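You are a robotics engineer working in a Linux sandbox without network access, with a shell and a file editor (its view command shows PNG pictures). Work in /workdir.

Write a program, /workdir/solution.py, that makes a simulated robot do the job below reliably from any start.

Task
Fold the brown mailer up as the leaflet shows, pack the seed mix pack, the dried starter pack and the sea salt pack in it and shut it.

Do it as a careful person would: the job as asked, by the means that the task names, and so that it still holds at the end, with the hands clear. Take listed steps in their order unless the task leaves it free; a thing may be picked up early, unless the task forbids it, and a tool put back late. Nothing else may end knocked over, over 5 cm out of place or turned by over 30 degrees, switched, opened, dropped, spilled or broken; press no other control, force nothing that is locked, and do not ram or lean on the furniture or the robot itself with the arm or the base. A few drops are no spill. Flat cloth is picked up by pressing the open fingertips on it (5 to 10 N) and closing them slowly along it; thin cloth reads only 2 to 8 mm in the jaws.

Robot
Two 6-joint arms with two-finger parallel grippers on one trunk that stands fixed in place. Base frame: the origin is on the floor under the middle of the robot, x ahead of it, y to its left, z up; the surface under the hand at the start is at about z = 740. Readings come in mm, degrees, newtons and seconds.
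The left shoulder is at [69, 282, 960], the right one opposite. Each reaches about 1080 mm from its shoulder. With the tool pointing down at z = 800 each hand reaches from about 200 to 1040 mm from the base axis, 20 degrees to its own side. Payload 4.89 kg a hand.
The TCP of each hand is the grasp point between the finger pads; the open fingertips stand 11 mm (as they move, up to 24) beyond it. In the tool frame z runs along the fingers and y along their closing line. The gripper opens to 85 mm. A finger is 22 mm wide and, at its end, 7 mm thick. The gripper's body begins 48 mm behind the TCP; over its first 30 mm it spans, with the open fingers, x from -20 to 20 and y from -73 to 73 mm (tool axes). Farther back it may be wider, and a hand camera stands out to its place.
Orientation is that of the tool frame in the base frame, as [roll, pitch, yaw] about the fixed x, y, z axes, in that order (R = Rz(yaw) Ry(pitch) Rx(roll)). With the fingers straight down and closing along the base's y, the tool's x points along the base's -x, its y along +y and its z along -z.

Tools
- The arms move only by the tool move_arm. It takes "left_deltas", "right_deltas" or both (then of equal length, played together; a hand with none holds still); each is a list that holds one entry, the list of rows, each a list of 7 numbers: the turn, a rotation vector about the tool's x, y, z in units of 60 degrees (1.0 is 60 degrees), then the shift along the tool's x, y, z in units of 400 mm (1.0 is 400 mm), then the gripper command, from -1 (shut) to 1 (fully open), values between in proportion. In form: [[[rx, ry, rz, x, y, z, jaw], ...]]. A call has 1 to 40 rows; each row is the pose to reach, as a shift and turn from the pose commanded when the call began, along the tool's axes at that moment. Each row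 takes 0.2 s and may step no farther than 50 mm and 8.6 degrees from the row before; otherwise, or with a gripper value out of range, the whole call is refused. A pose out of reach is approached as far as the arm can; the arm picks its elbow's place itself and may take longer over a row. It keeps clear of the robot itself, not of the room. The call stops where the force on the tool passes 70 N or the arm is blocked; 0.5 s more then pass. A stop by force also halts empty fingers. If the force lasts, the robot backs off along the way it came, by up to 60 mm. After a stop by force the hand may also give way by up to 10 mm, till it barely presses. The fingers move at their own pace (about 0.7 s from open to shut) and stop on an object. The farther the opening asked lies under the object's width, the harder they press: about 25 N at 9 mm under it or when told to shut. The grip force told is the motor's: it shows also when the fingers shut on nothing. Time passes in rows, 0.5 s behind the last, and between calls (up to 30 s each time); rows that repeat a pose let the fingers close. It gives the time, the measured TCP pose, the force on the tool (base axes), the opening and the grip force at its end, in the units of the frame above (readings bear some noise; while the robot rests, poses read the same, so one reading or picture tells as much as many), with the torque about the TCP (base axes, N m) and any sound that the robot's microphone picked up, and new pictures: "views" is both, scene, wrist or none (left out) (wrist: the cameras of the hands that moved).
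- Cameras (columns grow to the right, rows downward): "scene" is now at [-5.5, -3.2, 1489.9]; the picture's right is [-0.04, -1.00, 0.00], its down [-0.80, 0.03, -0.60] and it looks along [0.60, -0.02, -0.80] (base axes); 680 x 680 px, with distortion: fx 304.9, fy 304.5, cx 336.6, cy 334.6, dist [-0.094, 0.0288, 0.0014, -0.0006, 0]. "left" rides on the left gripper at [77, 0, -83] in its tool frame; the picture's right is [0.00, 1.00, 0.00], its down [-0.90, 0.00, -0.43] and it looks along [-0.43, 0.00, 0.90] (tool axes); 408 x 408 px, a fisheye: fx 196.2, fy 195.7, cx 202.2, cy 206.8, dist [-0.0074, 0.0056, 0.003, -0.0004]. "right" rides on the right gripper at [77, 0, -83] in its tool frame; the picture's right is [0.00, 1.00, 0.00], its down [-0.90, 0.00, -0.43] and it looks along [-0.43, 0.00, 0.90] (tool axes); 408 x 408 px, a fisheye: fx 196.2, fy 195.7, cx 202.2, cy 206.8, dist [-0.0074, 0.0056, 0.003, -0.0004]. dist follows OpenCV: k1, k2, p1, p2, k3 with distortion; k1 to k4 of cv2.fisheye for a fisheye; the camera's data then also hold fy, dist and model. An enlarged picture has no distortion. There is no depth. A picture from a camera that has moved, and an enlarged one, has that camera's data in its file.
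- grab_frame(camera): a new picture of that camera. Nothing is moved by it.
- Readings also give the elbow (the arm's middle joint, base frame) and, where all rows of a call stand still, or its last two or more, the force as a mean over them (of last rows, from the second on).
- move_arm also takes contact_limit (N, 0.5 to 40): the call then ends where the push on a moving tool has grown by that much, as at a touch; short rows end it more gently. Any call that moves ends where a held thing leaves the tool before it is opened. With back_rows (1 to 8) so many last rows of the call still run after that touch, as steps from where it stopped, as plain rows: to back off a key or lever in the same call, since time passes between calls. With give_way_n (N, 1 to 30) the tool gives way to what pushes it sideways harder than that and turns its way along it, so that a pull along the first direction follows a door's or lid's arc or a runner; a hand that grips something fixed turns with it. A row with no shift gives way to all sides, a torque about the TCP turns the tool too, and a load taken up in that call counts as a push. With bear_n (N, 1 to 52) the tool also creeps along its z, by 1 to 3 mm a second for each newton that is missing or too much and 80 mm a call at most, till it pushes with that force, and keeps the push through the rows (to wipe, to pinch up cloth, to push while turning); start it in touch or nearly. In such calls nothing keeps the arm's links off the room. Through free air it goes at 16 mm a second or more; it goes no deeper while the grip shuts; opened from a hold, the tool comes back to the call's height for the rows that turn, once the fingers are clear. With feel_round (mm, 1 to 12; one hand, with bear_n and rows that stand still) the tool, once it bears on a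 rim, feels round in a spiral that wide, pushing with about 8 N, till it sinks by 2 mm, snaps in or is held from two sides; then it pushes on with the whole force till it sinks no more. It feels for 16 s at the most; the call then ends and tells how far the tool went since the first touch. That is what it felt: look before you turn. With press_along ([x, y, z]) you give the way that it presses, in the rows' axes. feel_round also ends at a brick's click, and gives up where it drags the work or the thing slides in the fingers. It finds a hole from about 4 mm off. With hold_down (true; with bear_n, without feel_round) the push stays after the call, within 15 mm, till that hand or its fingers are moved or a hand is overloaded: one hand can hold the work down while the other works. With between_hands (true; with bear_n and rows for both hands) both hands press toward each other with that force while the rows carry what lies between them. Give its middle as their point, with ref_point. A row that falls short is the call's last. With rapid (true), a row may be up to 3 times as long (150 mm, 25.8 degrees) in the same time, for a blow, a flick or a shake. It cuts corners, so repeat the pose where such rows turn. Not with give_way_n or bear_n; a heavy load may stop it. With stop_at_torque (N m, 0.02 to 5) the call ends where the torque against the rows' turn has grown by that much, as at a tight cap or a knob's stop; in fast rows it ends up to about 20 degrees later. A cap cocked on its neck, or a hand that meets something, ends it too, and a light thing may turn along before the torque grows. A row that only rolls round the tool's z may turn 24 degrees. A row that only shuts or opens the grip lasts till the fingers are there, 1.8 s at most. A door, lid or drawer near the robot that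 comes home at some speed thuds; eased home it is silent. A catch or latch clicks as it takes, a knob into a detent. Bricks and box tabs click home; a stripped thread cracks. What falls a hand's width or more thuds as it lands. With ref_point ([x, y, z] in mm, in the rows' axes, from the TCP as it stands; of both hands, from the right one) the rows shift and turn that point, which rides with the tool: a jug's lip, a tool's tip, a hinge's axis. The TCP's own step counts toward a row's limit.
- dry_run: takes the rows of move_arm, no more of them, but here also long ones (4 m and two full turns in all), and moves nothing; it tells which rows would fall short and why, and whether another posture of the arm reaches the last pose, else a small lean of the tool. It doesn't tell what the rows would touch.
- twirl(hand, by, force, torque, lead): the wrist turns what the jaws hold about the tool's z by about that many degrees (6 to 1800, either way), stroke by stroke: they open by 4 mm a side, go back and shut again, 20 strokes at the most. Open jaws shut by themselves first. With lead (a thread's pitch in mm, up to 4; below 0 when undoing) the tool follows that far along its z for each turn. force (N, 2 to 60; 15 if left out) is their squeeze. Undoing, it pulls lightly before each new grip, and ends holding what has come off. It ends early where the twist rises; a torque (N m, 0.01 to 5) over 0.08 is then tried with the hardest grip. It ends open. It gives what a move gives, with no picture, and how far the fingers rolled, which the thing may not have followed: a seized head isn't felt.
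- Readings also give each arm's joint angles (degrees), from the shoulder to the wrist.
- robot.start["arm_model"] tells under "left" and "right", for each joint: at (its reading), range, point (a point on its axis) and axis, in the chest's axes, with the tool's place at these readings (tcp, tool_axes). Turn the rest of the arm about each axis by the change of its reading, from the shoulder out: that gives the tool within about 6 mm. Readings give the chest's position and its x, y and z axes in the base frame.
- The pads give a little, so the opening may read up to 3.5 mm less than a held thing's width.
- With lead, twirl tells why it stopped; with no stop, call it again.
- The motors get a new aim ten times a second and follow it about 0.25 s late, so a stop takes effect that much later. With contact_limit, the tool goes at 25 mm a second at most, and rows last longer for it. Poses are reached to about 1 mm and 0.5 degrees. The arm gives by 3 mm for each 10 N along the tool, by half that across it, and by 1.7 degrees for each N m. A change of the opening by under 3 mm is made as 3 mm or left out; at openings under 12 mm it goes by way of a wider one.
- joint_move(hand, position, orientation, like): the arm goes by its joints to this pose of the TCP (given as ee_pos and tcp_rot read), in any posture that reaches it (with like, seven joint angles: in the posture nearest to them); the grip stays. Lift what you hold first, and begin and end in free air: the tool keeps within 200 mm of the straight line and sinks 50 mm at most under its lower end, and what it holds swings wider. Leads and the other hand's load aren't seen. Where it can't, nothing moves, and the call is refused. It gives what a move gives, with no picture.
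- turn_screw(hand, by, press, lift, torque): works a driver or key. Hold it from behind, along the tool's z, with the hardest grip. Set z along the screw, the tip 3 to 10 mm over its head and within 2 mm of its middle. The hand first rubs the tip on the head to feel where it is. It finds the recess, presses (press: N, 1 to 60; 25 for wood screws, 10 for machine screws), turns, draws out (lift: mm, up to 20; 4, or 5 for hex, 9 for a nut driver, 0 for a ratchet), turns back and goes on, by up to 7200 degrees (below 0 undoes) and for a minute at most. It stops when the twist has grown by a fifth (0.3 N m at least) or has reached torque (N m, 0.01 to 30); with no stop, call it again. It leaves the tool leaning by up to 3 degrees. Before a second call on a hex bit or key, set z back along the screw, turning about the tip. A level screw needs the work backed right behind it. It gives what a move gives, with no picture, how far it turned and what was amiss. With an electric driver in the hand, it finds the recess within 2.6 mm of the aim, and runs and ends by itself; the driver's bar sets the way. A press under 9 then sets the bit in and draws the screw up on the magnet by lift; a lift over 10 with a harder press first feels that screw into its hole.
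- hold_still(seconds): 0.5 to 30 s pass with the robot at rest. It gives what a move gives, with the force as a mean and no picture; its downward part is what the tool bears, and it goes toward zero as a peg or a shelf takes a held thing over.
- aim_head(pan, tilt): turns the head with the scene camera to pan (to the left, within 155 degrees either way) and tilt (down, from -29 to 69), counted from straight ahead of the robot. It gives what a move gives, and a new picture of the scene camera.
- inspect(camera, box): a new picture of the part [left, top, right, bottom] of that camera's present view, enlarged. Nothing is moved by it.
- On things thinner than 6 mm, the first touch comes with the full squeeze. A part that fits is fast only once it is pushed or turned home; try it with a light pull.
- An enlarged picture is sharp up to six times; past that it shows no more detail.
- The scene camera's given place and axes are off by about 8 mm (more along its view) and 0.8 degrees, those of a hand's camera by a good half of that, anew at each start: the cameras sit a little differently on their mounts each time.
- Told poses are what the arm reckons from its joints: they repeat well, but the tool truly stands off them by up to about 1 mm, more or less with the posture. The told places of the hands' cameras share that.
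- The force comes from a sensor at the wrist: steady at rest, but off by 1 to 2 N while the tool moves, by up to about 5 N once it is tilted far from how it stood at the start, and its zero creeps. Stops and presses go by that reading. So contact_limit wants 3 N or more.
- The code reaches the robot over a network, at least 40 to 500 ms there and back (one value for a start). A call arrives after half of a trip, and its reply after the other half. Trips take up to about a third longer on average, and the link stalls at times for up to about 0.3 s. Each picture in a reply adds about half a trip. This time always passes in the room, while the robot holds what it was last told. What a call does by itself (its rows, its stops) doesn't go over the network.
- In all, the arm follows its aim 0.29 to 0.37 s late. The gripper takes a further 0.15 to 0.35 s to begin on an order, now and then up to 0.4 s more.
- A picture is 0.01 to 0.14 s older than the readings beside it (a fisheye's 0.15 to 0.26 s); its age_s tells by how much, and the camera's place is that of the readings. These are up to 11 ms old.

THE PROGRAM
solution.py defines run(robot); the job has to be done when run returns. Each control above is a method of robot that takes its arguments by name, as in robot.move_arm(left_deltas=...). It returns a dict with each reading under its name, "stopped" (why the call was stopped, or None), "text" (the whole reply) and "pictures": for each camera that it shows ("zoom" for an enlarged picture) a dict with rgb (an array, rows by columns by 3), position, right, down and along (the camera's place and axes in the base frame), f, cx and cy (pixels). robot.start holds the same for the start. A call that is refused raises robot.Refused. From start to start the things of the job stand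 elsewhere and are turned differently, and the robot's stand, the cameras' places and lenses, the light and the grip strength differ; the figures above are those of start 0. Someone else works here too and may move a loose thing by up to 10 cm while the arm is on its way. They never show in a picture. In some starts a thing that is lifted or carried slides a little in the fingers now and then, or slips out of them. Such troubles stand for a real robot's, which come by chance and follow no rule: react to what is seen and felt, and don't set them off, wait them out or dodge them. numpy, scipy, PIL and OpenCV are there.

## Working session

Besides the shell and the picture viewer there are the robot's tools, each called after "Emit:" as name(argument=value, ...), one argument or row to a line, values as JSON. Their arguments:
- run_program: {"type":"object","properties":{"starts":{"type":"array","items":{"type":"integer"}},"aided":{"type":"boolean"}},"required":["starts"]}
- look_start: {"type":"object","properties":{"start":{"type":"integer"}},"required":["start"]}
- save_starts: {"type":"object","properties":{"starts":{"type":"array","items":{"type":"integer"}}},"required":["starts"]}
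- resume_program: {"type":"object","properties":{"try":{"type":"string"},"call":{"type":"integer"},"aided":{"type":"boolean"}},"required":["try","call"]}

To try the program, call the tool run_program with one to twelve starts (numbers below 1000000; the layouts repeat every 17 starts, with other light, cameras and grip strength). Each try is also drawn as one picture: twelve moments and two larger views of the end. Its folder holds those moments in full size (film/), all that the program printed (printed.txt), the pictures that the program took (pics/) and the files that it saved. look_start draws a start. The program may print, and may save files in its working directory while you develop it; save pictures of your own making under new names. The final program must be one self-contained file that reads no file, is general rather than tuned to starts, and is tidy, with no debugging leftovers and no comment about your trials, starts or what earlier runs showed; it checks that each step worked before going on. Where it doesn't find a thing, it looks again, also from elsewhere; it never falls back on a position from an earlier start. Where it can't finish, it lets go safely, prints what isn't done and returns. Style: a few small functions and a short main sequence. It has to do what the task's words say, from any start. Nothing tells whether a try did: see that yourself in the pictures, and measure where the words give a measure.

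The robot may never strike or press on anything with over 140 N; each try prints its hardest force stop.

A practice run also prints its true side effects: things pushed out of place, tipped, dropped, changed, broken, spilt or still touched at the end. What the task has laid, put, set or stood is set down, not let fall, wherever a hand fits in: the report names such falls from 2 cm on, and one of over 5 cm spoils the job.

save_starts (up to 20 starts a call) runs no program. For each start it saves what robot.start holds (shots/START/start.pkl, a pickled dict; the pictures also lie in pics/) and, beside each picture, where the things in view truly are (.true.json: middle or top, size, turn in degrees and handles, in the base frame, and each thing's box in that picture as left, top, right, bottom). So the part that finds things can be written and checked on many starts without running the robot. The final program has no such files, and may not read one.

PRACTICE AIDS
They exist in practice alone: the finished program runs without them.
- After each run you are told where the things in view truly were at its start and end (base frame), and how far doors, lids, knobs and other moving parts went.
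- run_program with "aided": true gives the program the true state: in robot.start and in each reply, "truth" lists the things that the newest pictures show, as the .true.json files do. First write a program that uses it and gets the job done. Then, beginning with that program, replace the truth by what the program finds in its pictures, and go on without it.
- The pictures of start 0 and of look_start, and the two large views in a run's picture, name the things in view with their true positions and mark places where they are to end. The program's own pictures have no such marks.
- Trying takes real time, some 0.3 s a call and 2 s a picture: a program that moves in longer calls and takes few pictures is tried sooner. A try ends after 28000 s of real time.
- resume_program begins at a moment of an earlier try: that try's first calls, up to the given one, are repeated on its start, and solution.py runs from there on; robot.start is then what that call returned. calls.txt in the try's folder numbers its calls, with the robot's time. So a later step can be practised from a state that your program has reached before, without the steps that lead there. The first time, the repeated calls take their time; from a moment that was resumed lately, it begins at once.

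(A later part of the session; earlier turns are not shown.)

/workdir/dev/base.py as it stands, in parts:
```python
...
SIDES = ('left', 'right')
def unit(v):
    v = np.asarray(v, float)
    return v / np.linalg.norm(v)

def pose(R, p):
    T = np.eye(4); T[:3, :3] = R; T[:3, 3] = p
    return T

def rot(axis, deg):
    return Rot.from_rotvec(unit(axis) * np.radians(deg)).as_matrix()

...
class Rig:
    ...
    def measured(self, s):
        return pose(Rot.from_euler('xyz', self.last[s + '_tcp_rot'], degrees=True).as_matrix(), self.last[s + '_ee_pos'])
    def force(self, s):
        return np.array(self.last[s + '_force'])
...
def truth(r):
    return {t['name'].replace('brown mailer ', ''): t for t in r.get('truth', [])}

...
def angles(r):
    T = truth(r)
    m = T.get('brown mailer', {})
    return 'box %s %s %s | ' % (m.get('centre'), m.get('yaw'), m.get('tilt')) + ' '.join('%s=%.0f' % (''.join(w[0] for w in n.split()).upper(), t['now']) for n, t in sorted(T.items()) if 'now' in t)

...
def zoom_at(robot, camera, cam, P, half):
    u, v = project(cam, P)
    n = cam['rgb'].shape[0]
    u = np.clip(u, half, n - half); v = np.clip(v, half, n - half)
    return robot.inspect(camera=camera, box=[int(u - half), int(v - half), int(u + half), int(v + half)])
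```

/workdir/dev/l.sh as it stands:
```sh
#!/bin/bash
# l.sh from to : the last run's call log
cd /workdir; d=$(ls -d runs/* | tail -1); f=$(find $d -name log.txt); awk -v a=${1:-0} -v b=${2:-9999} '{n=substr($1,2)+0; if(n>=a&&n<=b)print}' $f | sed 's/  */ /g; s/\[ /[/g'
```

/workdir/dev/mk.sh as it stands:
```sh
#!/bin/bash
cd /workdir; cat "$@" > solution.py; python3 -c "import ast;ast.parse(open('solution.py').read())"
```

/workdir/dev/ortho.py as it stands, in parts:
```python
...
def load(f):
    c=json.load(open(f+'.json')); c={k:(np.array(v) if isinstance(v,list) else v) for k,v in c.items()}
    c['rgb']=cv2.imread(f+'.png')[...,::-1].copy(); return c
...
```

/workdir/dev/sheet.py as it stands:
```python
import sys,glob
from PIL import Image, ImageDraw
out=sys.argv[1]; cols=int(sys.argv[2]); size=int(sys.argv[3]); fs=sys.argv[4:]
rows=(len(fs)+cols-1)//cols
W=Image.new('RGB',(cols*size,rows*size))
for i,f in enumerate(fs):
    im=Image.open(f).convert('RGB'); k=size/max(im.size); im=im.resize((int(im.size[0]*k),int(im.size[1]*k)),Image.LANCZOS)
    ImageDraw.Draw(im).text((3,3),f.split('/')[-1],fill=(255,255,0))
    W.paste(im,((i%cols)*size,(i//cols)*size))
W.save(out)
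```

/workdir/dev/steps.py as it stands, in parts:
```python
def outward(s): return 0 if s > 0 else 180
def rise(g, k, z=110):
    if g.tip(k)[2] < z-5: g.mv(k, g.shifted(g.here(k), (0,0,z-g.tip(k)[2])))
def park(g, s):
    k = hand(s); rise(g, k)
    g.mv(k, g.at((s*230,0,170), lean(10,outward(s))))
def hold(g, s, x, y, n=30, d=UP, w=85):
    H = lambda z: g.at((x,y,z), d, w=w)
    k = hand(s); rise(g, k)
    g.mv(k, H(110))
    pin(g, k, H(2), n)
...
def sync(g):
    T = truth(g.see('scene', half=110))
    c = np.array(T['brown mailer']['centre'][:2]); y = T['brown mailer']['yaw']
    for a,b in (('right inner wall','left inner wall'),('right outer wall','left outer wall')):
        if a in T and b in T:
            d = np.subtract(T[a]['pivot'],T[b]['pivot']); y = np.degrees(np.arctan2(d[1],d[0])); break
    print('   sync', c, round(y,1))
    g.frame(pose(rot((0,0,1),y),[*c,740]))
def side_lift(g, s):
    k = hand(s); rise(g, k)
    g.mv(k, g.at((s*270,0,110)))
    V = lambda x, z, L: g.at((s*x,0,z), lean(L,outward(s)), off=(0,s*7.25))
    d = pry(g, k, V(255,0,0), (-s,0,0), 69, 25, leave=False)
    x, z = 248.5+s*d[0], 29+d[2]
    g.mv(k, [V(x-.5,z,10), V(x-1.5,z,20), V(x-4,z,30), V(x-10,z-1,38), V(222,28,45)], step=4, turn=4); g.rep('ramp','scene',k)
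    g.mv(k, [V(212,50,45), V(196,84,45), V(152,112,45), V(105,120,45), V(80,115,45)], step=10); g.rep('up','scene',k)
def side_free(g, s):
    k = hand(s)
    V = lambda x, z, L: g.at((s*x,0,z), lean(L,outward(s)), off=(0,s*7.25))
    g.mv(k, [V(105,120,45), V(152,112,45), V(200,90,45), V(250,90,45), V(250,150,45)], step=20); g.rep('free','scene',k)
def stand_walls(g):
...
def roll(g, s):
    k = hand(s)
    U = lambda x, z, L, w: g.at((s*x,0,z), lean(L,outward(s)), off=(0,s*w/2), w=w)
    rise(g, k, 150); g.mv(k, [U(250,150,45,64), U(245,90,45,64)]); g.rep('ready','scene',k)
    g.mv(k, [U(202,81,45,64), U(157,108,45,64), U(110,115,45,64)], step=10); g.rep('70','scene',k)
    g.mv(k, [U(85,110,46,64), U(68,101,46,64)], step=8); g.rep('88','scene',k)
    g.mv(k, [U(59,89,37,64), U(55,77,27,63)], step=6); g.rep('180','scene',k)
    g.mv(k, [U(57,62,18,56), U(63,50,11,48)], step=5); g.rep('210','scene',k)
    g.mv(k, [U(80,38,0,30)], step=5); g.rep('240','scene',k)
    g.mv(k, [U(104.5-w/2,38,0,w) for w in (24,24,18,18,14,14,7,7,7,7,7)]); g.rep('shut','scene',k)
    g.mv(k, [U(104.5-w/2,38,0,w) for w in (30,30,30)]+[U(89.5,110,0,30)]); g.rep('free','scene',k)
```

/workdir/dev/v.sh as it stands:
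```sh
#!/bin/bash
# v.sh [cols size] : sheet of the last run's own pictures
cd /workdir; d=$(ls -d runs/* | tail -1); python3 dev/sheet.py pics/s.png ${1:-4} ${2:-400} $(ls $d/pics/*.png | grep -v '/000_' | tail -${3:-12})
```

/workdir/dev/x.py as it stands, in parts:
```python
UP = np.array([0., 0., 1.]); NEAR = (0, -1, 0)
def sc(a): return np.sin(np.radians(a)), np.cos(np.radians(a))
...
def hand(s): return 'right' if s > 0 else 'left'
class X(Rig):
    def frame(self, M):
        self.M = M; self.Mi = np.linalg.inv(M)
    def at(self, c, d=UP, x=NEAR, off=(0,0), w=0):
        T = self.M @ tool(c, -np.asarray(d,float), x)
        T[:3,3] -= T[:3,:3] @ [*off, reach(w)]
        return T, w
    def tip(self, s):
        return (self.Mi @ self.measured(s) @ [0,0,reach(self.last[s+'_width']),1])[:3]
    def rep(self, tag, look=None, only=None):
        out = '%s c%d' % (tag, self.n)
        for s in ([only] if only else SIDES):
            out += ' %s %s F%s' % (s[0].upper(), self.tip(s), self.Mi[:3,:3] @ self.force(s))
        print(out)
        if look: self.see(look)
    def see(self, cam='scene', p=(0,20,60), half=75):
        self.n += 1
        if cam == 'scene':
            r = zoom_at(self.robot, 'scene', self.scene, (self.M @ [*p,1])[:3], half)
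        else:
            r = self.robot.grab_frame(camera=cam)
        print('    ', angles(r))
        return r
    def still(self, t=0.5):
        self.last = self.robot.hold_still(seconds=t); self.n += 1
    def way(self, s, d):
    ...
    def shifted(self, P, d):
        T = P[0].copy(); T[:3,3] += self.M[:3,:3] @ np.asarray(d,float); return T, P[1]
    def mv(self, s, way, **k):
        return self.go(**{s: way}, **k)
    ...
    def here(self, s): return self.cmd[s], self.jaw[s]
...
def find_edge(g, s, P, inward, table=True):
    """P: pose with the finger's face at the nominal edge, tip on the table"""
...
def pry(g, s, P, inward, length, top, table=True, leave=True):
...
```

Emit:
resume_program(
  try="022_start12",
  call=81,
  aided=true,
)

```text
start 12: the program ran to its end; ended at 234 s after 42 calls; force stops 0; side effects: none; picture: runs/025_start12/film.png
truly, at the start (base frame, mm): brown mailer middle [484.0, -55.0, 741.0], turned -88.0 degrees; seed mix pack middle [812.0, 157.0, 748.0], turned 155.0 degrees; brown mailer inside top [488.0, -55.0, 743.0], turned -88.0 degrees; dried starter pack middle [470.0, 280.0, 748.0], turned 48.0 degrees; sea salt pack middle [562.0, -411.0, 748.0], turned 30.0 degrees; brown mailer right back ear middle [587.0, -186.0, 741.0], turned to 0.0 degrees (shut 90.0, open 0.0); brown mailer right inner wall middle [492.0, -276.0, 741.0], turned to 0.0 degrees (shut 90.0, open 0.0); brown mailer right wall top middle [490.0, -238.0, 741.0], turned to 0.0 degrees (shut 90.0, open 0.0); brown mailer right lid wing middle [686.0, -172.0, 741.0], turned to 0.0 degrees (shut 90.0, open 0.0); brown mailer right outer wall middle [489.0, -199.0, 741.0], turned to 0.0 degrees (shut 90.0, open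 0.0); brown mailer left inner wall middle [477.0, 166.0, 741.0], turned to 0.0 degrees (shut 90.0, open 0.0); brown mailer left back ear middle [578.0, 82.0, 741.0], turned to 0.0 degrees (shut 90.0, open 0.0); brown mailer left wall top middle [479.0, 128.0, 741.0], turned to 0.0 degrees (shut 90.0, open 0.0); brown mailer left outer wall middle [480.0, 89.0, 741.0], turned to 0.0 degrees (shut 90.0, open 0.0); brown mailer left lid wing middle [678.0, 75.0, 741.0], turned to 0.0 degrees (shut 90.0, open 0.0); brown mailer right front ear middle [391.0, -192.0, 741.0], turned to 0.0 degrees (shut 90.0, open 0.0)
truly, at the end (base frame, mm): brown mailer middle [490.0, -57.0, 742.0], turned -87.0 degrees; seed mix pack middle [812.0, 157.0, 748.0], turned 155.0 degrees; brown mailer inside top [494.0, -57.0, 743.0], turned -87.0 degrees; dried starter pack middle [470.0, 280.0, 748.0], turned 48.0 degrees; sea salt pack middle [562.0, -411.0, 748.0], turned 30.0 degrees; brown mailer right inner wall middle [500.0, -276.0, 753.0], turned to 18.0 degrees (shut 90.0, open 0.0); brown mailer left inner wall middle [480.0, 163.0, 748.0], turned to 11.9 degrees (shut 90.0, open 0.0); brown mailer left wall top middle [482.0, 126.0, 742.0], turned to -1.7 degrees (shut 90.0, open 0.0); brown mailer right wall top middle [499.0, -240.0, 742.0], turned to 0.5 degrees (shut 90.0, open 0.0); brown mailer right front ear middle [444.0, -162.0, 784.0], turned to 93.6 degrees (shut 90.0, open 0.0); brown mailer left front ear middle [435.0, 44.0, 784.0], turned to 92.1 degrees (shut 90.0, open 0.0); brown mailer left outer wall middle [484.0, 87.0, 742.0], turned to 0.2 degrees (shut 90.0, open 0.0); brown mailer right outer wall middle [497.0, -201.0, 742.0], turned to 0.0 degrees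 (shut 90.0, open 0.0); brown mailer left back ear middle [584.0, 52.0, 770.0], turned to 91.0 degrees (shut 90.0, open 0.0); brown mailer right back ear middle [593.0, -158.0, 770.0], turned to 89.8 degrees (shut 90.0, open 0.0); brown mailer front wall middle [413.0, -61.0, 774.0], turned to 67.1 degrees (shut 90.0, open 0.0)
truly, parts that move: brown mailer right back ear turns from 90 (shut) to 0 (open) degrees: 0 at the start, 0 to 89.9 on the way, 89.8 at the end; brown mailer right inner wall turns from 90 (shut) to 0 (open) degrees: 0 at the start, 0 to 46.3 on the way, 18 at the end; brown mailer right wall top turns from 90 (shut) to 0 (open) degrees: 0 at the start, 0 to 15.3 on the way, 0.5 at the end; brown mailer right lid wing turns from 90 (shut) to 0 (open) degrees: 0 at the start, 0 to 0 on the way, 0 at the end; brown mailer right outer wall turns from 90 (shut) to 0 (open) degrees: 0 at the start, 0 to 0 on the way, 0 at the end; brown mailer left inner wall turns from 90 (shut) to 0 (open) degrees: 0 at the start, 0 to 11.9 on the way, 11.9 at the end; brown mailer left back ear turns from 90 (shut) to 0 (open) degrees: 0 at the start, 0 to 91 on the way, 91 at the end; brown mailer left wall top turns from 90 (shut) to 0 (open) degrees: 0 at the start, -1.7 to 0 on the way, -1.7 at the end
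   edge 2.2 3.0 [-0.9  0.2  0.7]
top c12 R [224.8   0.5  62.9] F[ 4.3 -0.5  4.2]
     box [490.0, -55.0, 741.0] -87.0 0 | BW=0 FW=67 LBE=91 LFE=92 LOW=0 LWT=-0 RBE=90 RFE=94 RIW=46 ROW=-0 RWT=15
free c14 R [293.2   1.4  70.4] F[-0.2  0.1  0.4]
     box [490.0, -55.0, 741.0] -87.0 0 | BW=0 FW=67 LBE=91 LFE=92 LOW=0 LWT=-0 RBE=90 RFE=94 RIW=18 ROW=0 RWT=0
   edge 3.6 8.8 [2.1 0.2 0.7]
top c33 L [-226.4   -0.1   64. ] F[-0.  -0.3 -0.5]
     box [490.0, -57.0, 741.0] -87.0 0 | BW=-0 FW=67 LBE=91 LFE=92 LIW=12 LOW=0 LWT=-2 RBE=90 RFE=94 ROW=0 RWT=0
free c35 L [-294.7    0.6   73.3] F[ 0.4  0.2 -0.3]
     box [490.0, -57.0, 741.0] -87.0 0 | BW=-0 FW=67 LBE=91 LFE=92 LIW=12 LOW=0 LWT=-2 RBE=90 RFE=94 ROW=0 RWT=0
```

```bash
cd /workdir && python3 - <<'E'
s=open('dev/x.py').read()
a=s.index('def pry')
s=s[:a]+'''def pry(g, s, P, inward, length, top=60, table=True, leave=True):
    inward = unit(inward)
    for attempt in range(3):
        d = find_edge(g, s, P, inward, table)
        arc = lambda e, o=2: g.shifted(P, d + (length-(length-o)*sc(e)[1])*inward + (length-o)*sc(e)[0]*UP)
        g.mv(s, [arc(0,1.4)]*2+[arc(e) for e in (5,14,25,37,49,60) if e <= top])
        f = -g.force(s) @ g.M[:3,:3] @ (inward*sc(top)[1]-UP*sc(top)[0])
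        print('   pry', round(f,1))
        if f > 2 and not leave: return d
        g.mv(s, g.shifted(g.here(s), -(length*(1-sc(top)[1])+14)*inward))
        if f > 2: return d
'''
open('dev/x.py','w').write(s)
s=open('dev/steps.py').read()
a=s.index("    d = pry(g, k, V(255"); b=s.index('def side_free')
s=s[:a]+'''    pry(g, k, V(255,0,0), (-s,0,0), 72)
    g.mv(k, [V(270,40,38), V(266,11,38), V(240,11,38)], step=10); g.rep('under','scene',k)
    g.mv(k, [V(225,30,42), V(196,84,45), V(152,112,45), V(105,118,45), V(75,108,45)], step=10); g.rep('up','scene',k)
'''+s[b:]
s=s.replace("59, 45)","59)")
open('dev/steps.py','w').write(s)
E
cat > dev/e.py <<'E'
def run(robot):
    g = X(robot); g.frame(pose(rot((0,0,1),-87.4),[490,-55,740])); g.scene = robot.grab_frame(camera='scene')['pictures']['scene']
    g.jaw = dict(left=0, right=0)
    hold(g, -1, -20, 0, 30, w=60); side_lift(g, 1); side_free(g, 1)
    park(g, -1); hold(g, 1, 25, 0, 35, w=60); stand_walls(g)
    roll(g, 1)
    park(g, 1); park(g, -1); sync(g)
E
dev/mk.sh dev/base.py dev/x.py dev/steps.py dev/e.py
```

```text
(no output)
```

Emit:
resume_program(
  try="022_start12",
  call=81,
  aided=true,
)

```text
start 12: the program ran to its end; ended at 261 s after 57 calls; force stops 0; side effects: none; picture: runs/026_start12/film.png
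truly, at the start (base frame, mm): brown mailer middle [484.0, -55.0, 741.0], turned -88.0 degrees; seed mix pack middle [812.0, 157.0, 748.0], turned 155.0 degrees; brown mailer inside top [488.0, -55.0, 743.0], turned -88.0 degrees; dried starter pack middle [470.0, 280.0, 748.0], turned 48.0 degrees; sea salt pack middle [562.0, -411.0, 748.0], turned 30.0 degrees; brown mailer right back ear middle [587.0, -186.0, 741.0], turned to 0.0 degrees (shut 90.0, open 0.0); brown mailer right inner wall middle [492.0, -276.0, 741.0], turned to 0.0 degrees (shut 90.0, open 0.0); brown mailer right wall top middle [490.0, -238.0, 741.0], turned to 0.0 degrees (shut 90.0, open 0.0); brown mailer right lid wing middle [686.0, -172.0, 741.0], turned to 0.0 degrees (shut 90.0, open 0.0); brown mailer right outer wall middle [489.0, -199.0, 741.0], turned to 0.0 degrees (shut 90.0, open 0.0); brown mailer left inner wall middle [477.0, 166.0, 741.0], turned to 0.0 degrees (shut 90.0, open 0.0); brown mailer left back ear middle [578.0, 82.0, 741.0], turned to 0.0 degrees (shut 90.0, open 0.0); brown mailer left wall top middle [479.0, 128.0, 741.0], turned to 0.0 degrees (shut 90.0, open 0.0); brown mailer left outer wall middle [480.0, 89.0, 741.0], turned to 0.0 degrees (shut 90.0, open 0.0); brown mailer left lid wing middle [678.0, 75.0, 741.0], turned to 0.0 degrees (shut 90.0, open 0.0); brown mailer right front ear middle [391.0, -192.0, 741.0], turned to 0.0 degrees (shut 90.0, open 0.0)
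truly, at the end (base frame, mm): brown mailer middle [508.0, 128.0, 742.0], turned -94.0 degrees; seed mix pack middle [832.0, 229.0, 748.0], turned 174.0 degrees; brown mailer inside top [512.0, 128.0, 743.0], turned -94.0 degrees; dried starter pack middle [504.0, 462.0, 748.0], turned 69.0 degrees; sea salt pack middle [562.0, -411.0, 748.0], turned 30.0 degrees; brown mailer left front ear middle [466.0, 236.0, 784.0], turned to 91.4 degrees (shut 90.0, open 0.0); brown mailer front wall middle [431.0, 134.0, 774.0], turned to 67.1 degrees (shut 90.0, open 0.0); brown mailer right front ear middle [450.0, 29.0, 784.0], turned to 93.1 degrees (shut 90.0, open 0.0); brown mailer left back ear middle [614.0, 225.0, 770.0], turned to 90.5 degrees (shut 90.0, open 0.0); brown mailer left outer wall middle [519.0, 272.0, 742.0], turned to 0.0 degrees (shut 90.0, open 0.0); brown mailer left wall top middle [522.0, 310.0, 742.0], turned to 0.0 degrees (shut 90.0, open 0.0); brown mailer back wall middle [608.0, 120.0, 742.0], turned to -0.0 degrees (shut 90.0, open 0.0); brown mailer right inner wall middle [492.0, -77.0, 795.0], turned to 20.6 degrees (shut 90.0, open 0.0); brown mailer right back ear middle [598.0, 16.0, 770.0], turned to 89.4 degrees (shut 90.0, open 0.0); brown mailer left inner wall middle [525.0, 349.0, 742.0], turned to 0.0 degrees (shut 90.0, open 0.0); brown mailer right outer wall middle [497.0, -13.0, 755.0], turned to 21.6 degrees (shut 90.0, open 0.0)
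truly, parts that move: brown mailer right back ear turns from 90 (shut) to 0 (open) degrees: 0 at the start, 0 to 89.9 on the way, 89.4 at the end; brown mailer right inner wall turns from 90 (shut) to 0 (open) degrees: 0 at the start, 0 to 47.9 on the way, 20.6 at the end; brown mailer right wall top turns from 90 (shut) to 0 (open) degrees: 0 at the start, -0.3 to 13.7 on the way, 2.1 at the end; brown mailer right lid wing turns from 90 (shut) to 0 (open) degrees: 0 at the start, 0 to 0 on the way, 0 at the end; brown mailer right outer wall turns from 90 (shut) to 0 (open) degrees: 0 at the start, -0.1 to 93.6 on the way, 21.6 at the end; brown mailer left inner wall turns from 90 (shut) to 0 (open) degrees: 0 at the start, 0 to 0 on the way, 0 at the end; brown mailer left back ear turns from 90 (shut) to 0 (open) degrees: 0 at the start, 0 to 91 on the way, 90.5 at the end; brown mailer left wall top turns from 90 (shut) to 0 (open) degrees: 0 at the start, 0 to 0 on the way, 0 at the end
   edge 2.2 4.4 [-1.1  0.1  0.7]
   pry 6.6
under c14 R [244.4   0.6   6.6] F[ 0.3  0.3 -0.5]
     box [490.0, -55.0, 741.0] -87.0 0 | BW=0 FW=67 LBE=91 LFE=92 LOW=0 LWT=-0 RBE=90 RFE=94 RIW=22 ROW=2 RWT=2
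up c16 R [ 79.4   0.6 103.3] F[0.7 0.3 0.4]
     box [490.0, -55.0, 741.0] -87.0 0 | BW=0 FW=67 LBE=91 LFE=92 LOW=0 LWT=-0 RBE=90 RFE=99 RIW=35 ROW=94 RWT=9
free c18 R [254.   -0.3 144.5] F[-0.1  0.4 -0.9]
     box [490.0, -55.0, 741.0] -87.0 0 | BW=0 FW=67 LBE=91 LFE=92 LOW=0 LWT=-0 RBE=90 RFE=94 RIW=21 ROW=44 RWT=2
held c33 L [-102.7    1.9   61.7] F[ 1.2  0.6 -0.4]
     box [508.0, 125.0, 742.0] -94.0 0 | BW=0 FW=67 LBE=90 LFE=91 LOW=-0 RBE=89 RFE=93 RIW=36 RLW=0 ROW=-0 RWT=2
ready c37 R [268.    0.1  67.5] F[-0.2  0.4 -0.9]
     box [508.0, 128.0, 742.0] -94.0 0 | BW=-0 FW=67 LBE=90 LFE=91 LOW=0 RBE=89 RFE=93 RIW=21 RLW=0 ROW=22 RWT=2
70 c39 R [133.   -0.6  93. ] F[ 0.1 -0.1 -0.8]
     box [508.0, 128.0, 742.0] -94.0 0 | BW=-0 FW=67 LBE=90 LFE=91 LOW=0 RBE=89 RFE=93 RIW=21 RLW=0 ROW=22 RWT=2
88 c41 R [90.6  0.2 78. ] F[ 0.   0.4 -0.8]
     box [508.0, 128.0, 742.0] -94.0 0 | BW=-0 FW=67 LBE=90 LFE=91 LOW=0 RBE=89 RFE=93 RIW=21 RLW=0 ROW=22 RWT=2
180 c43 R [83.5 -0.2 63.5] F[-0.3  0.4 -0.1]
     box [508.0, 128.0, 742.0] -94.0 0 | BW=-0 FW=67 LBE=90 LFE=91 LOW=0 RBE=89 RFE=93 RIW=21 RLW=0 ROW=22 RWT=2
210 c45 R [86.7 -0.2 45.4] F[-0.1  0.1 -0.1]
     box [508.0, 128.0, 742.0] -94.0 0 | BW=-0 FW=67 LBE=90 LFE=91 LOW=0 RBE=89 RFE=93 RIW=21 RLW=0 ROW=22 RWT=2
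240 c47 R [94.6  0.2 38.4] F[-0.3  0.   0.5]
     box [508.0, 128.0, 742.0] -94.0 0 | BW=-0 FW=67 LBE=90 LFE=91 LOW=0 RBE=89 RFE=93 RIW=21 RLW=0 ROW=22 RWT=2
shut c49 R [104.4  -0.1  37.8] F[ 0.3 -0.   0.5]
     box [508.0, 128.0, 742.0] -94.0 0 | BW=-0 FW=67 LBE=90 LFE=91 LOW=0 RBE=89 RFE=93 RIW=21 RLW=0 ROW=22 RWT=2
free c51 R [104.6  -0.8 110.2] F[0.2 0.1 0.5]
     box [508.0, 128.0, 742.0] -94.0 0 | BW=-0 FW=67 LBE=90 LFE=91 LOW=0 RBE=89 RFE=93 RIW=21 RLW=0 ROW=22 RWT=2
     box [508.0, 128.0, 742.0] -94.0 0 | BW=-0 FW=67 LBE=90 LFE=91 LIW=0 LOW=0 LWT=0 RBE=89 RFE=93 RIW=21 ROW=22
   sync [508. 128.] -94.5
```

```bash
cd /workdir && python3 - <<'E'
s=open('dev/steps.py').read()
s=s.replace("def rise(g, k, z=110):","def rise(g, k, z=160):").replace("g.mv(k, H(110))","g.mv(k, H(160))")
s=s.replace("rise(g, k, 150); g.mv(k, [U(250,150,45,64)","rise(g, k); g.mv(k, [U(250,200,45,64)")
open('dev/steps.py','w').write(s)
s=open('dev/x.py').read()
s=s.replace('''        print('    ', angles(r))
''','''        print('    ', angles(r))
        m = truth(r).get('brown mailer')
        if m and self.strict and np.linalg.norm(m['centre'][:2]-self.M[:2,3]) > 8: raise SystemExit('moved')
''').replace("class X(Rig):\n","class X(Rig):\n    strict = True\n")
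open('dev/x.py','w').write(s)
E
cat > dev/e.py <<'E'
def run(robot):
    g = X(robot); g.frame(pose(rot((0,0,1),-87.4),[490,-55,740])); g.scene = robot.grab_frame(camera='scene')['pictures']['scene']
    g.jaw = dict(left=60, right=0)
    park(g, -1); hold(g, 1, 25, 0, 35, w=60); stand_walls(g)
    roll(g, 1)
    park(g, 1); park(g, -1); sync(g)
E
dev/mk.sh dev/base.py dev/x.py dev/steps.py dev/e.py; sed -n 96,102p runs/026_start12/calls.txt
```

```text
96 197.4 s move_arm
97 197.4 s inspect
98 203.0 s move_arm
99 203.1 s inspect
100 206.6 s move_arm
101 206.7 s inspect
102 207.8 s move_arm
```

Emit:
resume_program(
  try="026_start12",
  call=101,
  aided=true,
)

```text
start 12: the program crashed; ended at 259 s after 35 calls; force stops 0; side effects: kit box left back ear is still touched; kit box right side is still touched; kit box right inner is still touched; picture: runs/027_start12/film.png
truly, at the start (base frame, mm): brown mailer middle [484.0, -55.0, 741.0], turned -88.0 degrees; seed mix pack middle [812.0, 157.0, 748.0], turned 155.0 degrees; brown mailer inside top [488.0, -55.0, 743.0], turned -88.0 degrees; dried starter pack middle [470.0, 280.0, 748.0], turned 48.0 degrees; sea salt pack middle [562.0, -411.0, 748.0], turned 30.0 degrees; brown mailer right back ear middle [587.0, -186.0, 741.0], turned to 0.0 degrees (shut 90.0, open 0.0); brown mailer right inner wall middle [492.0, -276.0, 741.0], turned to 0.0 degrees (shut 90.0, open 0.0); brown mailer right wall top middle [490.0, -238.0, 741.0], turned to 0.0 degrees (shut 90.0, open 0.0); brown mailer right lid wing middle [686.0, -172.0, 741.0], turned to 0.0 degrees (shut 90.0, open 0.0); brown mailer right outer wall middle [489.0, -199.0, 741.0], turned to 0.0 degrees (shut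 90.0, open 0.0); brown mailer left inner wall middle [477.0, 166.0, 741.0], turned to 0.0 degrees (shut 90.0, open 0.0); brown mailer left back ear middle [578.0, 82.0, 741.0], turned to 0.0 degrees (shut 90.0, open 0.0); brown mailer left wall top middle [479.0, 128.0, 741.0], turned to 0.0 degrees (shut 90.0, open 0.0); brown mailer left outer wall middle [480.0, 89.0, 741.0], turned to 0.0 degrees (shut 90.0, open 0.0); brown mailer left lid wing middle [678.0, 75.0, 741.0], turned to 0.0 degrees (shut 90.0, open 0.0); brown mailer right front ear middle [391.0, -192.0, 741.0], turned to 0.0 degrees (shut 90.0, open 0.0)
truly, at the end (base frame, mm): brown mailer middle [491.0, -64.0, 741.0], turned -87.0 degrees; seed mix pack middle [812.0, 157.0, 748.0], turned 155.0 degrees; brown mailer inside top [495.0, -64.0, 743.0], turned -87.0 degrees; dried starter pack middle [470.0, 280.0, 748.0], turned 48.0 degrees; sea salt pack middle [562.0, -411.0, 748.0], turned 30.0 degrees; brown mailer right wall top middle [496.0, -171.0, 815.0], turned to 35.1 degrees (shut 90.0, open 0.0); brown mailer right inner wall middle [495.0, -152.0, 787.0], turned to 117.4 degrees (shut 90.0, open 0.0); brown mailer right outer wall middle [496.0, -172.0, 777.0], turned to 89.7 degrees (shut 90.0, open 0.0); brown mailer right front ear middle [454.0, -171.0, 780.0], turned to 89.5 degrees (shut 90.0, open 0.0); brown mailer right back ear middle [537.0, -167.0, 780.0], turned to 89.7 degrees (shut 90.0, open 0.0); brown mailer left back ear middle [527.0, 46.0, 780.0], turned to 84.0 degrees (shut 90.0, open 0.0); brown mailer left front ear middle [445.0, 38.0, 780.0], turned to 91.4 degrees (shut 90.0, open 0.0); brown mailer left outer wall middle [485.0, 80.0, 742.0], turned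 to 0.0 degrees (shut 90.0, open 0.0); brown mailer left lid wing middle [571.0, 64.0, 874.0], turned to -0.5 degrees (shut 90.0, open 0.0); brown mailer left wall top middle [483.0, 119.0, 742.0], turned to -0.0 degrees (shut 90.0, open 0.0); brown mailer right lid wing middle [582.0, -184.0, 874.0], turned to 0.0 degrees (shut 90.0, open 0.0)
truly, parts that move: brown mailer right back ear turns from 90 (shut) to 0 (open) degrees: 0 at the start, 0 to 99.3 on the way, 89.7 at the end; brown mailer right inner wall turns from 90 (shut) to 0 (open) degrees: 0 at the start, 0 to 119.2 on the way, 117.4 at the end; brown mailer right wall top turns from 90 (shut) to 0 (open) degrees: 0 at the start, -0.3 to 35.1 on the way, 35.1 at the end; brown mailer right lid wing turns from 90 (shut) to 0 (open) degrees: 0 at the start, 0 to 0 on the way, 0 at the end; brown mailer right outer wall turns from 90 (shut) to 0 (open) degrees: 0 at the start, 0 to 93.6 on the way, 89.7 at the end; brown mailer left inner wall turns from 90 (shut) to 0 (open) degrees: 0 at the start, 0 to 0 on the way, -0 at the end; brown mailer left back ear turns from 90 (shut) to 0 (open) degrees: 0 at the start, 0 to 95.4 on the way, 84 at the end; brown mailer left wall top turns from 90 (shut) to 0 (open) degrees: 0 at the start, 0 to 0 on the way, -0 at the end
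held c16 L [-102.7    3.    63.8] F[ 1.   1.2 10.1]
     box [490.0, -55.0, 741.0] -87.0 0 | BW=89 FW=82 LBE=93 LFE=92 LLW=-0 LOW=0 LWT=-0 L=-3 RBE=90 RFE=94 ROW=44
ready c20 R [267.9  -0.2  67.5] F[ 0.2  0.6 -0.6]
     box [490.0, -55.0, 741.0] -87.0 0 | BW=85 FW=80 LBE=94 LFE=93 LIW=-0 LLW=-0 LOW=0 LWT=-0 L=-1 RIW=21 RWT=2
70 c22 R [133.   -0.1  92.2] F[ 0.5  0.2 -0.5]
     box [490.0, -55.0, 742.0] -87.0 0 | LBE=94 LFE=93 LLW=-0 LOW=0 LWT=-0 RBE=90 RFE=94 RIW=23 RLW=0 ROW=83 RWT=3
88 c24 R [90.8 -0.2 78.3] F[1.9 1.2 0.5]
     box [490.0, -55.0, 741.0] -87.0 0 | LBE=94 LFE=93 LLW=-0 LOW=0 LWT=-0 RBE=99 RFE=94 RIW=45 RLW=0 ROW=91 RWT=15
180 c26 R [82.9  0.2 63.4] F[1.  0.1 1.3]
     box [490.0, -55.0, 741.0] -87.0 0 | LBE=94 LFE=93 LLW=-0 LOW=0 LWT=-0 RBE=99 RFE=94 RIW=69 RLW=0 ROW=91 RWT=22
210 c29 R [86.4 -0.2 46. ] F[-0.1  0.3  2.3]
     box [490.0, -54.0, 741.0] -87.0 0 | LBE=95 LFE=93 LLW=-0 LOW=0 LWT=-0 RBE=90 RFE=93 RIW=106 RLW=0 ROW=90 RWT=20
240 c31 R [93.2  0.8 41.6] F[-4.8 -0.1  9.4]
     box [491.0, -55.0, 741.0] -87.0 0 | LBE=95 LFE=92 LLW=-0 LOW=0 LWT=-0 RBE=90 RFE=90 RIW=119 RLW=0 ROW=90 RWT=25
shut c33 R [105.7   1.   40.3] F[ 3.1 -0.5  6.2]
     box [491.0, -64.0, 741.0] -87.0 0 | LBE=84 LFE=91 LLW=-0 LOW=0 LWT=-0 RBE=90 RFE=90 RIW=117 RLW=0 ROW=90 RWT=35
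moved
```

```bash
cd /workdir && dev/l.sh 22 40 | cut -c1-170; dev/v.sh 3 450 6; tail -16 runs/027_start12/calls.txt | tr '\n' ';'; python3 -c "
import json
for t in json.load(open('shots/12/pics/000_scene.true.json'))['things']:
    if 'right' in t['name']: print(t)"
```

```text
c22 t247.3 r n16 goal [132.6 -0. 92.4] at [133. -0.1 92.2] w64 F[0.5 0.2 -0.5] Q[0.05, 0.11, 0.01] rot0.1 
c24 t249.5 r n7 goal [90.2 -0. 78. ] at [90.8 -0.2 78.3] w64 F[1.9 1.2 0.5] Q[0.02, 0.22, 0.0] rot0.0 
c26 t251.2 r n4 goal [83.1 -0. 62.7] at [82.9 0.2 63.4] w64 F[1. 0.1 1.3] Q[0.02, 0.13, 0.0] rot0.3 
c29 t254.1 r n1 goal [86.6 -0. 45.4] at [86.4 -0.2 46. ] w48 F[-0.1 0.3 2.3] Q[0.0, 0.06, -0.01] rot0.2 
c29 t254.1 r n4 goal [86.6 -0. 45.4] at [86.4 -0.2 46. ] w48 F[-0.1 0.3 2.3] Q[0.0, 0.06, -0.01] rot0.2 
c31 t255.3 r n2 goal [95. -0. 38.] at [93.2 0.8 41.6] w33 F[-4.8 -0.1 9.4] Q[-0.06, 0.24, -0.02] rot0.8 
c33 t259.1 r n11 goal [104.5 0. 38. ] at [105.7 1. 40.3] w26 F[3.1 -0.5 6.2] Q[-0.19, -0.06, -0.01] rot0.3 
121 240.4 s move_arm;122 243.3 s move_arm;123 243.3 s inspect;124 247.3 s move_arm;125 247.3 s inspect;126 249.5 s move_arm;127 249.6 s inspect;128 251.2 s move_arm;129 251.3 s inspect;130 253.2 s move_arm;131 254.1 s move_arm;132 254.2 s inspect;133 255.3 s move_arm;134 255.4 s inspect;135 259.1 s move_arm;136 259.1 s inspect;{'name': 'brown mailer right back ear', 'centre': [587.0, -186.0, 741.0], 'handles': [[584.0, -209.0, 741.0]], 'moves': 'turns', 'axis': [-1.0, -0.03, 0.0], 'pivot': [588.0, -157.0, 741.0], 'now': 0.0, 'shut_open': [90.0, 0.0], 'box': [387, 311, 411, 329]}
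{'name': 'brown mailer right inner wall', 'centre': [492.0, -276.0, 741.0], 'handles': [[492.0, -303.0, 741.0]], 'moves': 'turns', 'axis': [-1.0, -0.03, 0.0], 'pivot': [490.0, -241.0, 741.0], 'now': 0.0, 'shut_open': [90.0, 0.0], 'box': [419, 329, 453, 368]}
{'name': 'brown mailer right wall top', 'centre': [490.0, -238.0, 741.0], 'moves': 'turns', 'axis': [-1.0, -0.03, 0.0], 'pivot': [490.0, -234.0, 741.0], 'now': 0.0, 'shut_open': [90.0, 0.0], 'box': [417, 329, 427, 368]}
{'name': 'brown mailer right lid wing', 'centre': [686.0, -172.0, 741.0], 'handles': [[700.0, -199.0, 741.0]], 'moves': 'turns', 'axis': [-1.0, -0.03, 0.0], 'pivot': [683.0, -146.0, 741.0], 'now': 0.0, 'shut_open': [90.0, 0.0], 'box': [379, 282, 402, 310]}
{'name': 'brown mailer right outer wall', 'centre': [489.0, -199.0, 741.0], 'moves': 'turns', 'axis': [-1.0, -0.03, 0.0], 'pivot': [488.0, -163.0, 741.0], 'now': 0.0, 'shut_open': [90.0, 0.0], 'box': [391, 328, 426, 371]}
{'name': 'brown mailer right front ear', 'centre': [391.0, -192.0, 741.0], 'handles': [[395.0, -215.0, 741.0]], 'moves': 'turns', 'axis': [-1.0, -0.03, 0.0], 'pivot': [388.0, -163.0, 741.0], 'now': 0.0, 'shut_open': [90.0, 0.0], 'box': [397, 370, 424, 395]}
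```

View /workdir/pics/s.png

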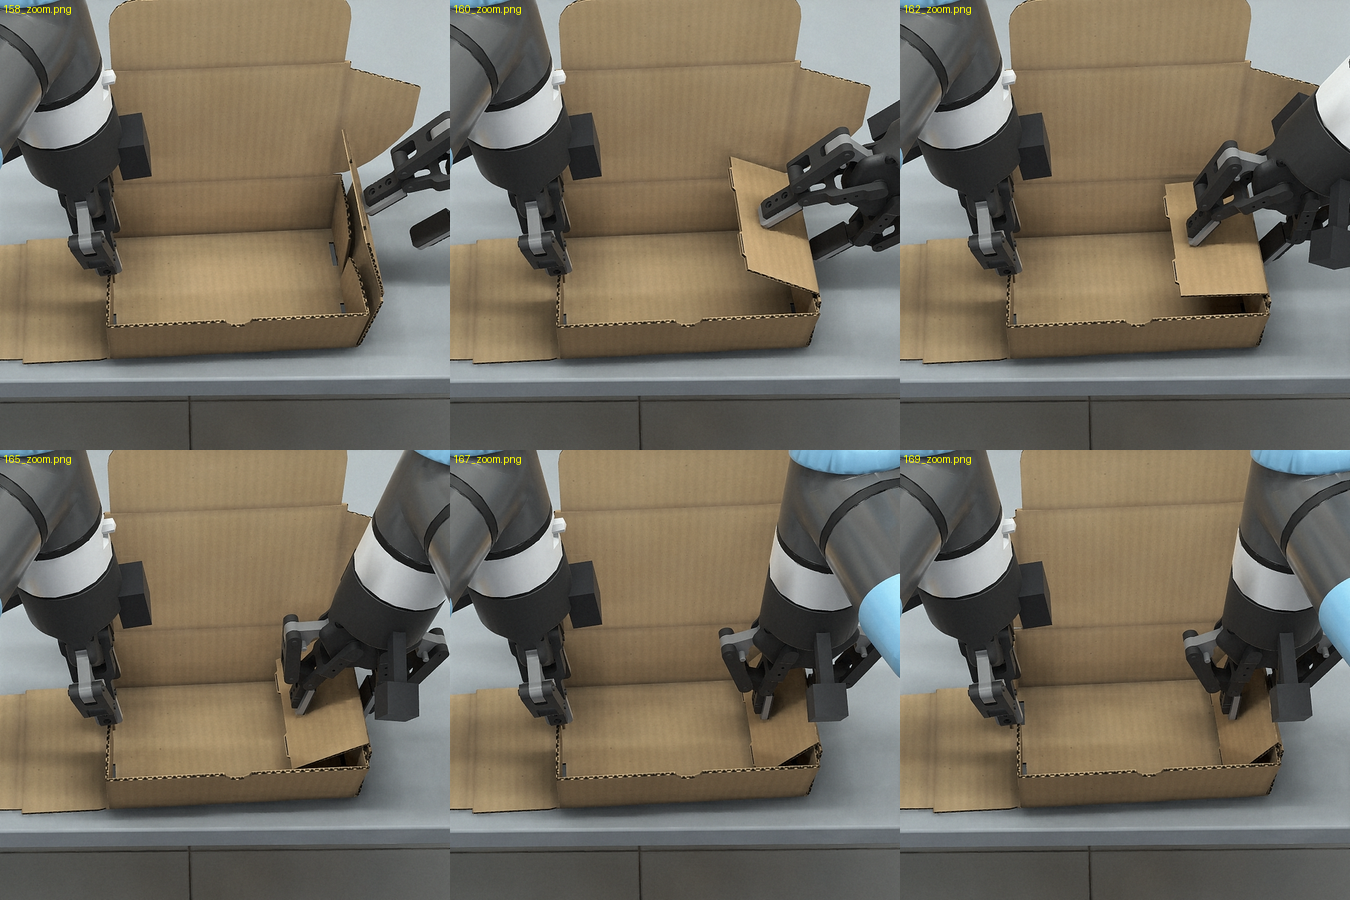

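```bash
cd /workdir && cat > dev/e.py <<'E'
def run(robot):
    g = X(robot); g.frame(pose(rot((0,0,1),-87.4),[490,-55,740])); g.scene = robot.grab_frame(camera='scene')['pictures']['scene']
    g.jaw = dict(left=40, right=48); g.strict = False
    s = 1; k = 'right'
    O = lambda z, w, x=110: g.at((s*x,0,z), off=(0,-s*w/2), w=w)
    def wrist():
        cam = robot.grab_frame(camera=k)['pictures'][k]
        zoom_at(robot, k, cam, (g.M @ [100,-55,62,1])[:3], 70)
    for z, w in ((42,44),(36,38),(30,34),(24,30),(20,26),(17,22),(14,18),(12,14),(10,8)):
        g.mv(k, [O(z,w)]*4, step=5); print('z',z,'w',w,g.last[k+'_width'],g.last[k+'_finger_force']); g.rep('','scene',k)
        if w in (34,8): wrist()
E
dev/mk.sh dev/base.py dev/x.py dev/steps.py dev/e.py
```

```text
(no output)
```

Emit:
resume_program(
  try="027_start12",
  call=132,
  aided=true,
)

```text
start 12: the program ran to its end; ended at 273 s after 24 calls; force stops 0; side effects: kit box left back ear is still touched; kit box right side is still touched; kit box right inner is still touched; picture: runs/028_start12/film.png
truly, at the start (base frame, mm): brown mailer middle [484.0, -55.0, 741.0], turned -88.0 degrees; seed mix pack middle [812.0, 157.0, 748.0], turned 155.0 degrees; brown mailer inside top [488.0, -55.0, 743.0], turned -88.0 degrees; dried starter pack middle [470.0, 280.0, 748.0], turned 48.0 degrees; sea salt pack middle [562.0, -411.0, 748.0], turned 30.0 degrees; brown mailer right back ear middle [587.0, -186.0, 741.0], turned to 0.0 degrees (shut 90.0, open 0.0); brown mailer right inner wall middle [492.0, -276.0, 741.0], turned to 0.0 degrees (shut 90.0, open 0.0); brown mailer right wall top middle [490.0, -238.0, 741.0], turned to 0.0 degrees (shut 90.0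, open 0.0); brown mailer right lid wing middle [686.0, -172.0, 741.0], turned to 0.0 degrees (shut 90.0, open 0.0); brown mailer right outer wall middle [489.0, -199.0, 741.0], turned to 0.0 degrees (shut 90.0, open 0.0); brown mailer left inner wall middle [477.0, 166.0, 741.0], turned to 0.0 degrees (shut 90.0, open 0.0); brown mailer left back ear middle [578.0, 82.0, 741.0], turned to 0.0 degrees (shut 90.0, open 0.0); brown mailer left wall top middle [479.0, 128.0, 741.0], turned to 0.0 degrees (shut 90.0, open 0.0); brown mailer left outer wall middle [480.0, 89.0, 741.0], turned to 0.0 degrees (shut 90.0, open 0.0); brown mailer left lid wing middle [678.0, 75.0, 741.0], turned to 0.0 degrees (shut 90.0, open 0.0); brown mailer right front ear middle [391.0, -192.0, 741.0], turned to 0.0 degrees (shut 90.0, open 0.0)
truly, at the end (base frame, mm): brown mailer middle [491.0, -54.0, 741.0], turned -88.0 degrees; seed mix pack middle [812.0, 157.0, 748.0], turned 155.0 degrees; brown mailer inside top [495.0, -54.0, 743.0], turned -88.0 degrees; dried starter pack middle [470.0, 280.0, 748.0], turned 48.0 degrees; sea salt pack middle [562.0, -411.0, 748.0], turned 30.0 degrees; brown mailer right outer wall middle [495.0, -162.0, 777.0], turned to 90.4 degrees (shut 90.0, open 0.0); brown mailer right inner wall middle [495.0, -156.0, 781.0], turned to 120.8 degrees (shut 90.0, open 0.0); brown mailer right wall top middle [495.0, -159.0, 814.0], turned to 58.8 degrees (shut 90.0, open 0.0); brown mailer right front ear middle [455.0, -161.0, 779.0], turned to 90.0 degrees (shut 90.0, open 0.0); brown mailer left back ear middle [527.0, 50.0, 779.0], turned to 94.8 degrees (shut 90.0, open 0.0); brown mailer left front ear middle [446.0, 48.0, 779.0], turned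 to 92.1 degrees (shut 90.0, open 0.0); brown mailer left lid wing middle [569.0, 73.0, 874.0], turned to -0.5 degrees (shut 90.0, open 0.0); brown mailer left outer wall middle [485.0, 89.0, 742.0], turned to 0.0 degrees (shut 90.0, open 0.0); brown mailer left wall top middle [483.0, 128.0, 742.0], turned to -0.0 degrees (shut 90.0, open 0.0); brown mailer front wall middle [422.0, -57.0, 776.0], turned to 82.2 degrees (shut 90.0, open 0.0); brown mailer back wall middle [559.0, -52.0, 777.0], turned to 82.2 degrees (shut 90.0, open 0.0)
truly, parts that move: brown mailer right back ear turns from 90 (shut) to 0 (open) degrees: 0 at the start, 0 to 99.3 on the way, 89.7 at the end; brown mailer right inner wall turns from 90 (shut) to 0 (open) degrees: 0 at the start, 0 to 121.3 on the way, 120.8 at the end; brown mailer right wall top turns from 90 (shut) to 0 (open) degrees: 0 at the start, 0 to 58.8 on the way, 58.8 at the end; brown mailer right lid wing turns from 90 (shut) to 0 (open) degrees: 0 at the start, 0 to 0 on the way, 0 at the end; brown mailer right outer wall turns from 90 (shut) to 0 (open) degrees: 0 at the start, 0 to 90.9 on the way, 90.4 at the end; brown mailer left inner wall turns from 90 (shut) to 0 (open) degrees: 0 at the start, 0 to 0 on the way, -0 at the end; brown mailer left back ear turns from 90 (shut) to 0 (open) degrees: 0 at the start, 0 to 95.6 on the way, 94.8 at the end; brown mailer left wall top turns from 90 (shut) to 0 (open) degrees: 0 at the start, 0 to 0 on the way, -0 at the end
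z 42 w 44 44.4 0.5
 c1 R [88.2  0.2 41.9] F[-0.5  0.4  1.7]
     box [490.0, -54.0, 741.0] -87.0 0 | BW=82 LBE=96 LFE=93 LLW=-0 LOW=0 RBE=90 RFE=89 RIW=116 RLW=0 ROW=89 RWT=19
z 36 w 38 39.6 2.8
 c4 R [90.9  0.4 36.6] F[0.7 0.2 0.8]
     box [490.0, -56.0, 741.0] -87.0 0 | BW=80 FW=78 LBE=94 LFE=92 LLW=-0 LOW=0 RBE=90 RFE=90 RIW=118 ROW=90 RWT=23
z 30 w 34 35.1 4.2
 c6 R [93.   0.5 33.5] F[ 1.3 -1.2  8.4]
     box [490.0, -56.0, 741.0] -87.0 0 | BW=80 FW=79 LBE=94 LFE=92 LLW=-0 LOW=0 RBE=90 RFE=90 RIW=118 ROW=90 RWT=29
z 24 w 30 31.8 6.3
 c8 R [94.3  0.6 29. ] F[-0.  -0.7 11.4]
     box [490.0, -56.0, 741.0] -87.0 0 | BW=80 FW=80 LBE=94 LFE=92 LLW=-0 LOW=0 LWT=-0 RFE=90 RIW=117 ROW=90 RWT=36
z 20 w 26 29.2 8.3
 c10 R [96.   0.8 25.1] F[-0.6  1.5 11.8]
     box [490.0, -56.0, 741.0] -87.0 0 | BW=81 FW=80 LBE=94 LFE=92 LLW=-0 LOW=0 LWT=-0 RFE=90 RIW=116 ROW=90 RWT=42
z 17 w 22 24.8 7.1
 c12 R [98.1  0.8 22.1] F[-1.5 -0.4 12.6]
     box [490.0, -56.0, 741.0] -87.0 0 | BW=81 FW=81 LBE=94 LFE=92 LLW=-0 LOW=0 LWT=-0 RFE=90 RIW=115 ROW=90 RWT=47
z 14 w 18 19.2 3.1
 c14 R [100.7   0.6  15.5] F[ 0.9 -0.3  4.2]
     box [491.0, -56.0, 741.0] -87.0 0 | BW=82 FW=82 LBE=94 LFE=92 LLW=-0 LOW=0 LWT=-0 RFE=90 RIW=119 ROW=90 RWT=50
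z 12 w 14 14.8 3.3
 c16 R [102.7   0.7  13.9] F[-0.1 -0.2  4.5]
     box [491.0, -55.0, 741.0] -87.0 0 | BW=82 FW=82 LBE=94 LFE=92 LLW=-0 LOW=0 LWT=-0 RFE=90 RIW=121 ROW=90 RWT=53
z 10 w 8 9.2 11.8
 c18 R [104.4   0.1  12.7] F[-3.2 -0.3  7.9]
     box [491.0, -54.0, 741.0] -88.0 0 | BW=82 FW=82 LBE=95 LFE=92 LLW=-0 LOW=0 LWT=-0 RFE=90 RIW=121 ROW=90 RWT=59
```

```bash
cd /workdir && ls runs/028_start12/pics/*.png | tail -14; tail -4 runs/028_start12/calls.txt; python3 dev/sheet.py pics/s.png 3 450 $(ls runs/028_start12/pics/*.png | tail -14 | sed -n '5p;12p;14p')
```

```text
runs/028_start12/pics/168_scene.png
runs/028_start12/pics/170_zoom.png
runs/028_start12/pics/173_zoom.png
runs/028_start12/pics/175_zoom.png
runs/028_start12/pics/176_right.png
runs/028_start12/pics/177_zoom.png
runs/028_start12/pics/179_zoom.png
runs/028_start12/pics/181_zoom.png
runs/028_start12/pics/183_zoom.png
runs/028_start12/pics/186_zoom.png
runs/028_start12/pics/188_zoom.png
runs/028_start12/pics/190_zoom.png
runs/028_start12/pics/191_right.png
runs/028_start12/pics/192_zoom.png
153 272.6 s move_arm
154 272.7 s inspect
155 272.8 s grab_frame
156 272.9 s inspect
```

View /workdir/pics/s.png

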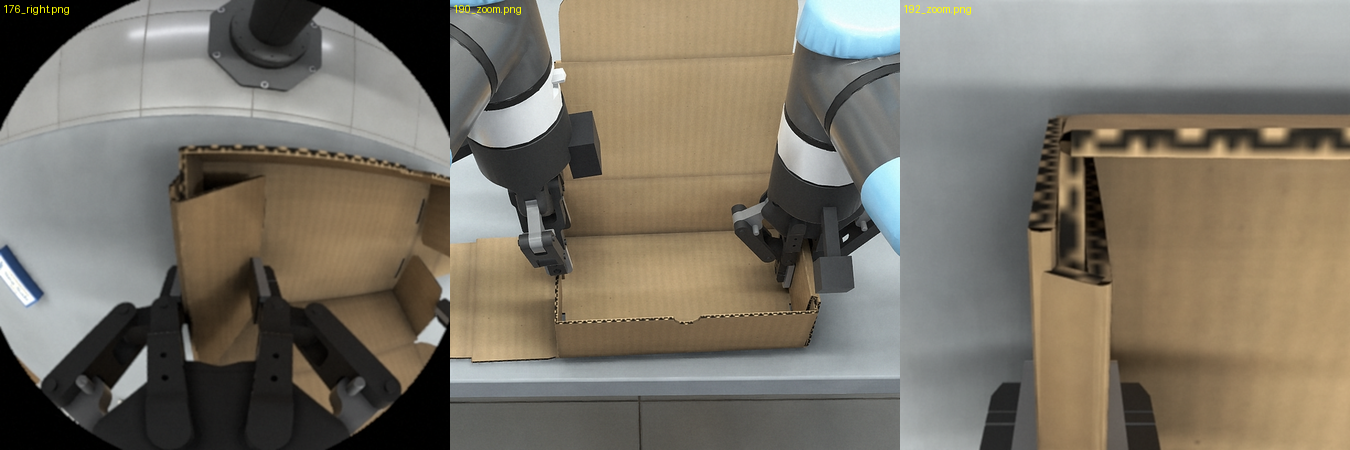

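```bash
cd /workdir && cat > dev/e.py <<'E'
def run(robot):
    g = X(robot); g.frame(pose(rot((0,0,1),-87.4),[490,-55,740])); g.scene = robot.grab_frame(camera='scene')['pictures']['scene']
    g.last = robot.hold_still(seconds=0.5); g.cmd = {s: g.measured(s) for s in SIDES}
    g.jaw = dict(left=40, right=8); g.strict = False
    s = 1; k = 'right'
    O = lambda z, w, x=110: g.at((s*x,0,z), off=(0,-s*w/2), w=w)
    for n in (12,20,30,40):
        g.mv(k, [g.here(k)]*8, bear_n=n, hold_down=True); print(n, g.last[k+'_width'],g.last[k+'_finger_force']); g.rep('','scene',k)
        if 'click' in g.last['text']: print(g.last['text']); break
    g.mv(k, [(g.cmd[k], 24)]*4); g.rep('open','scene',k)
    rise(g, k); g.rep('up','scene',k)
    park(g, 1); park(g, -1); sync(g)
E
dev/mk.sh dev/base.py dev/x.py dev/steps.py dev/e.py
```

```text
(no output)
```

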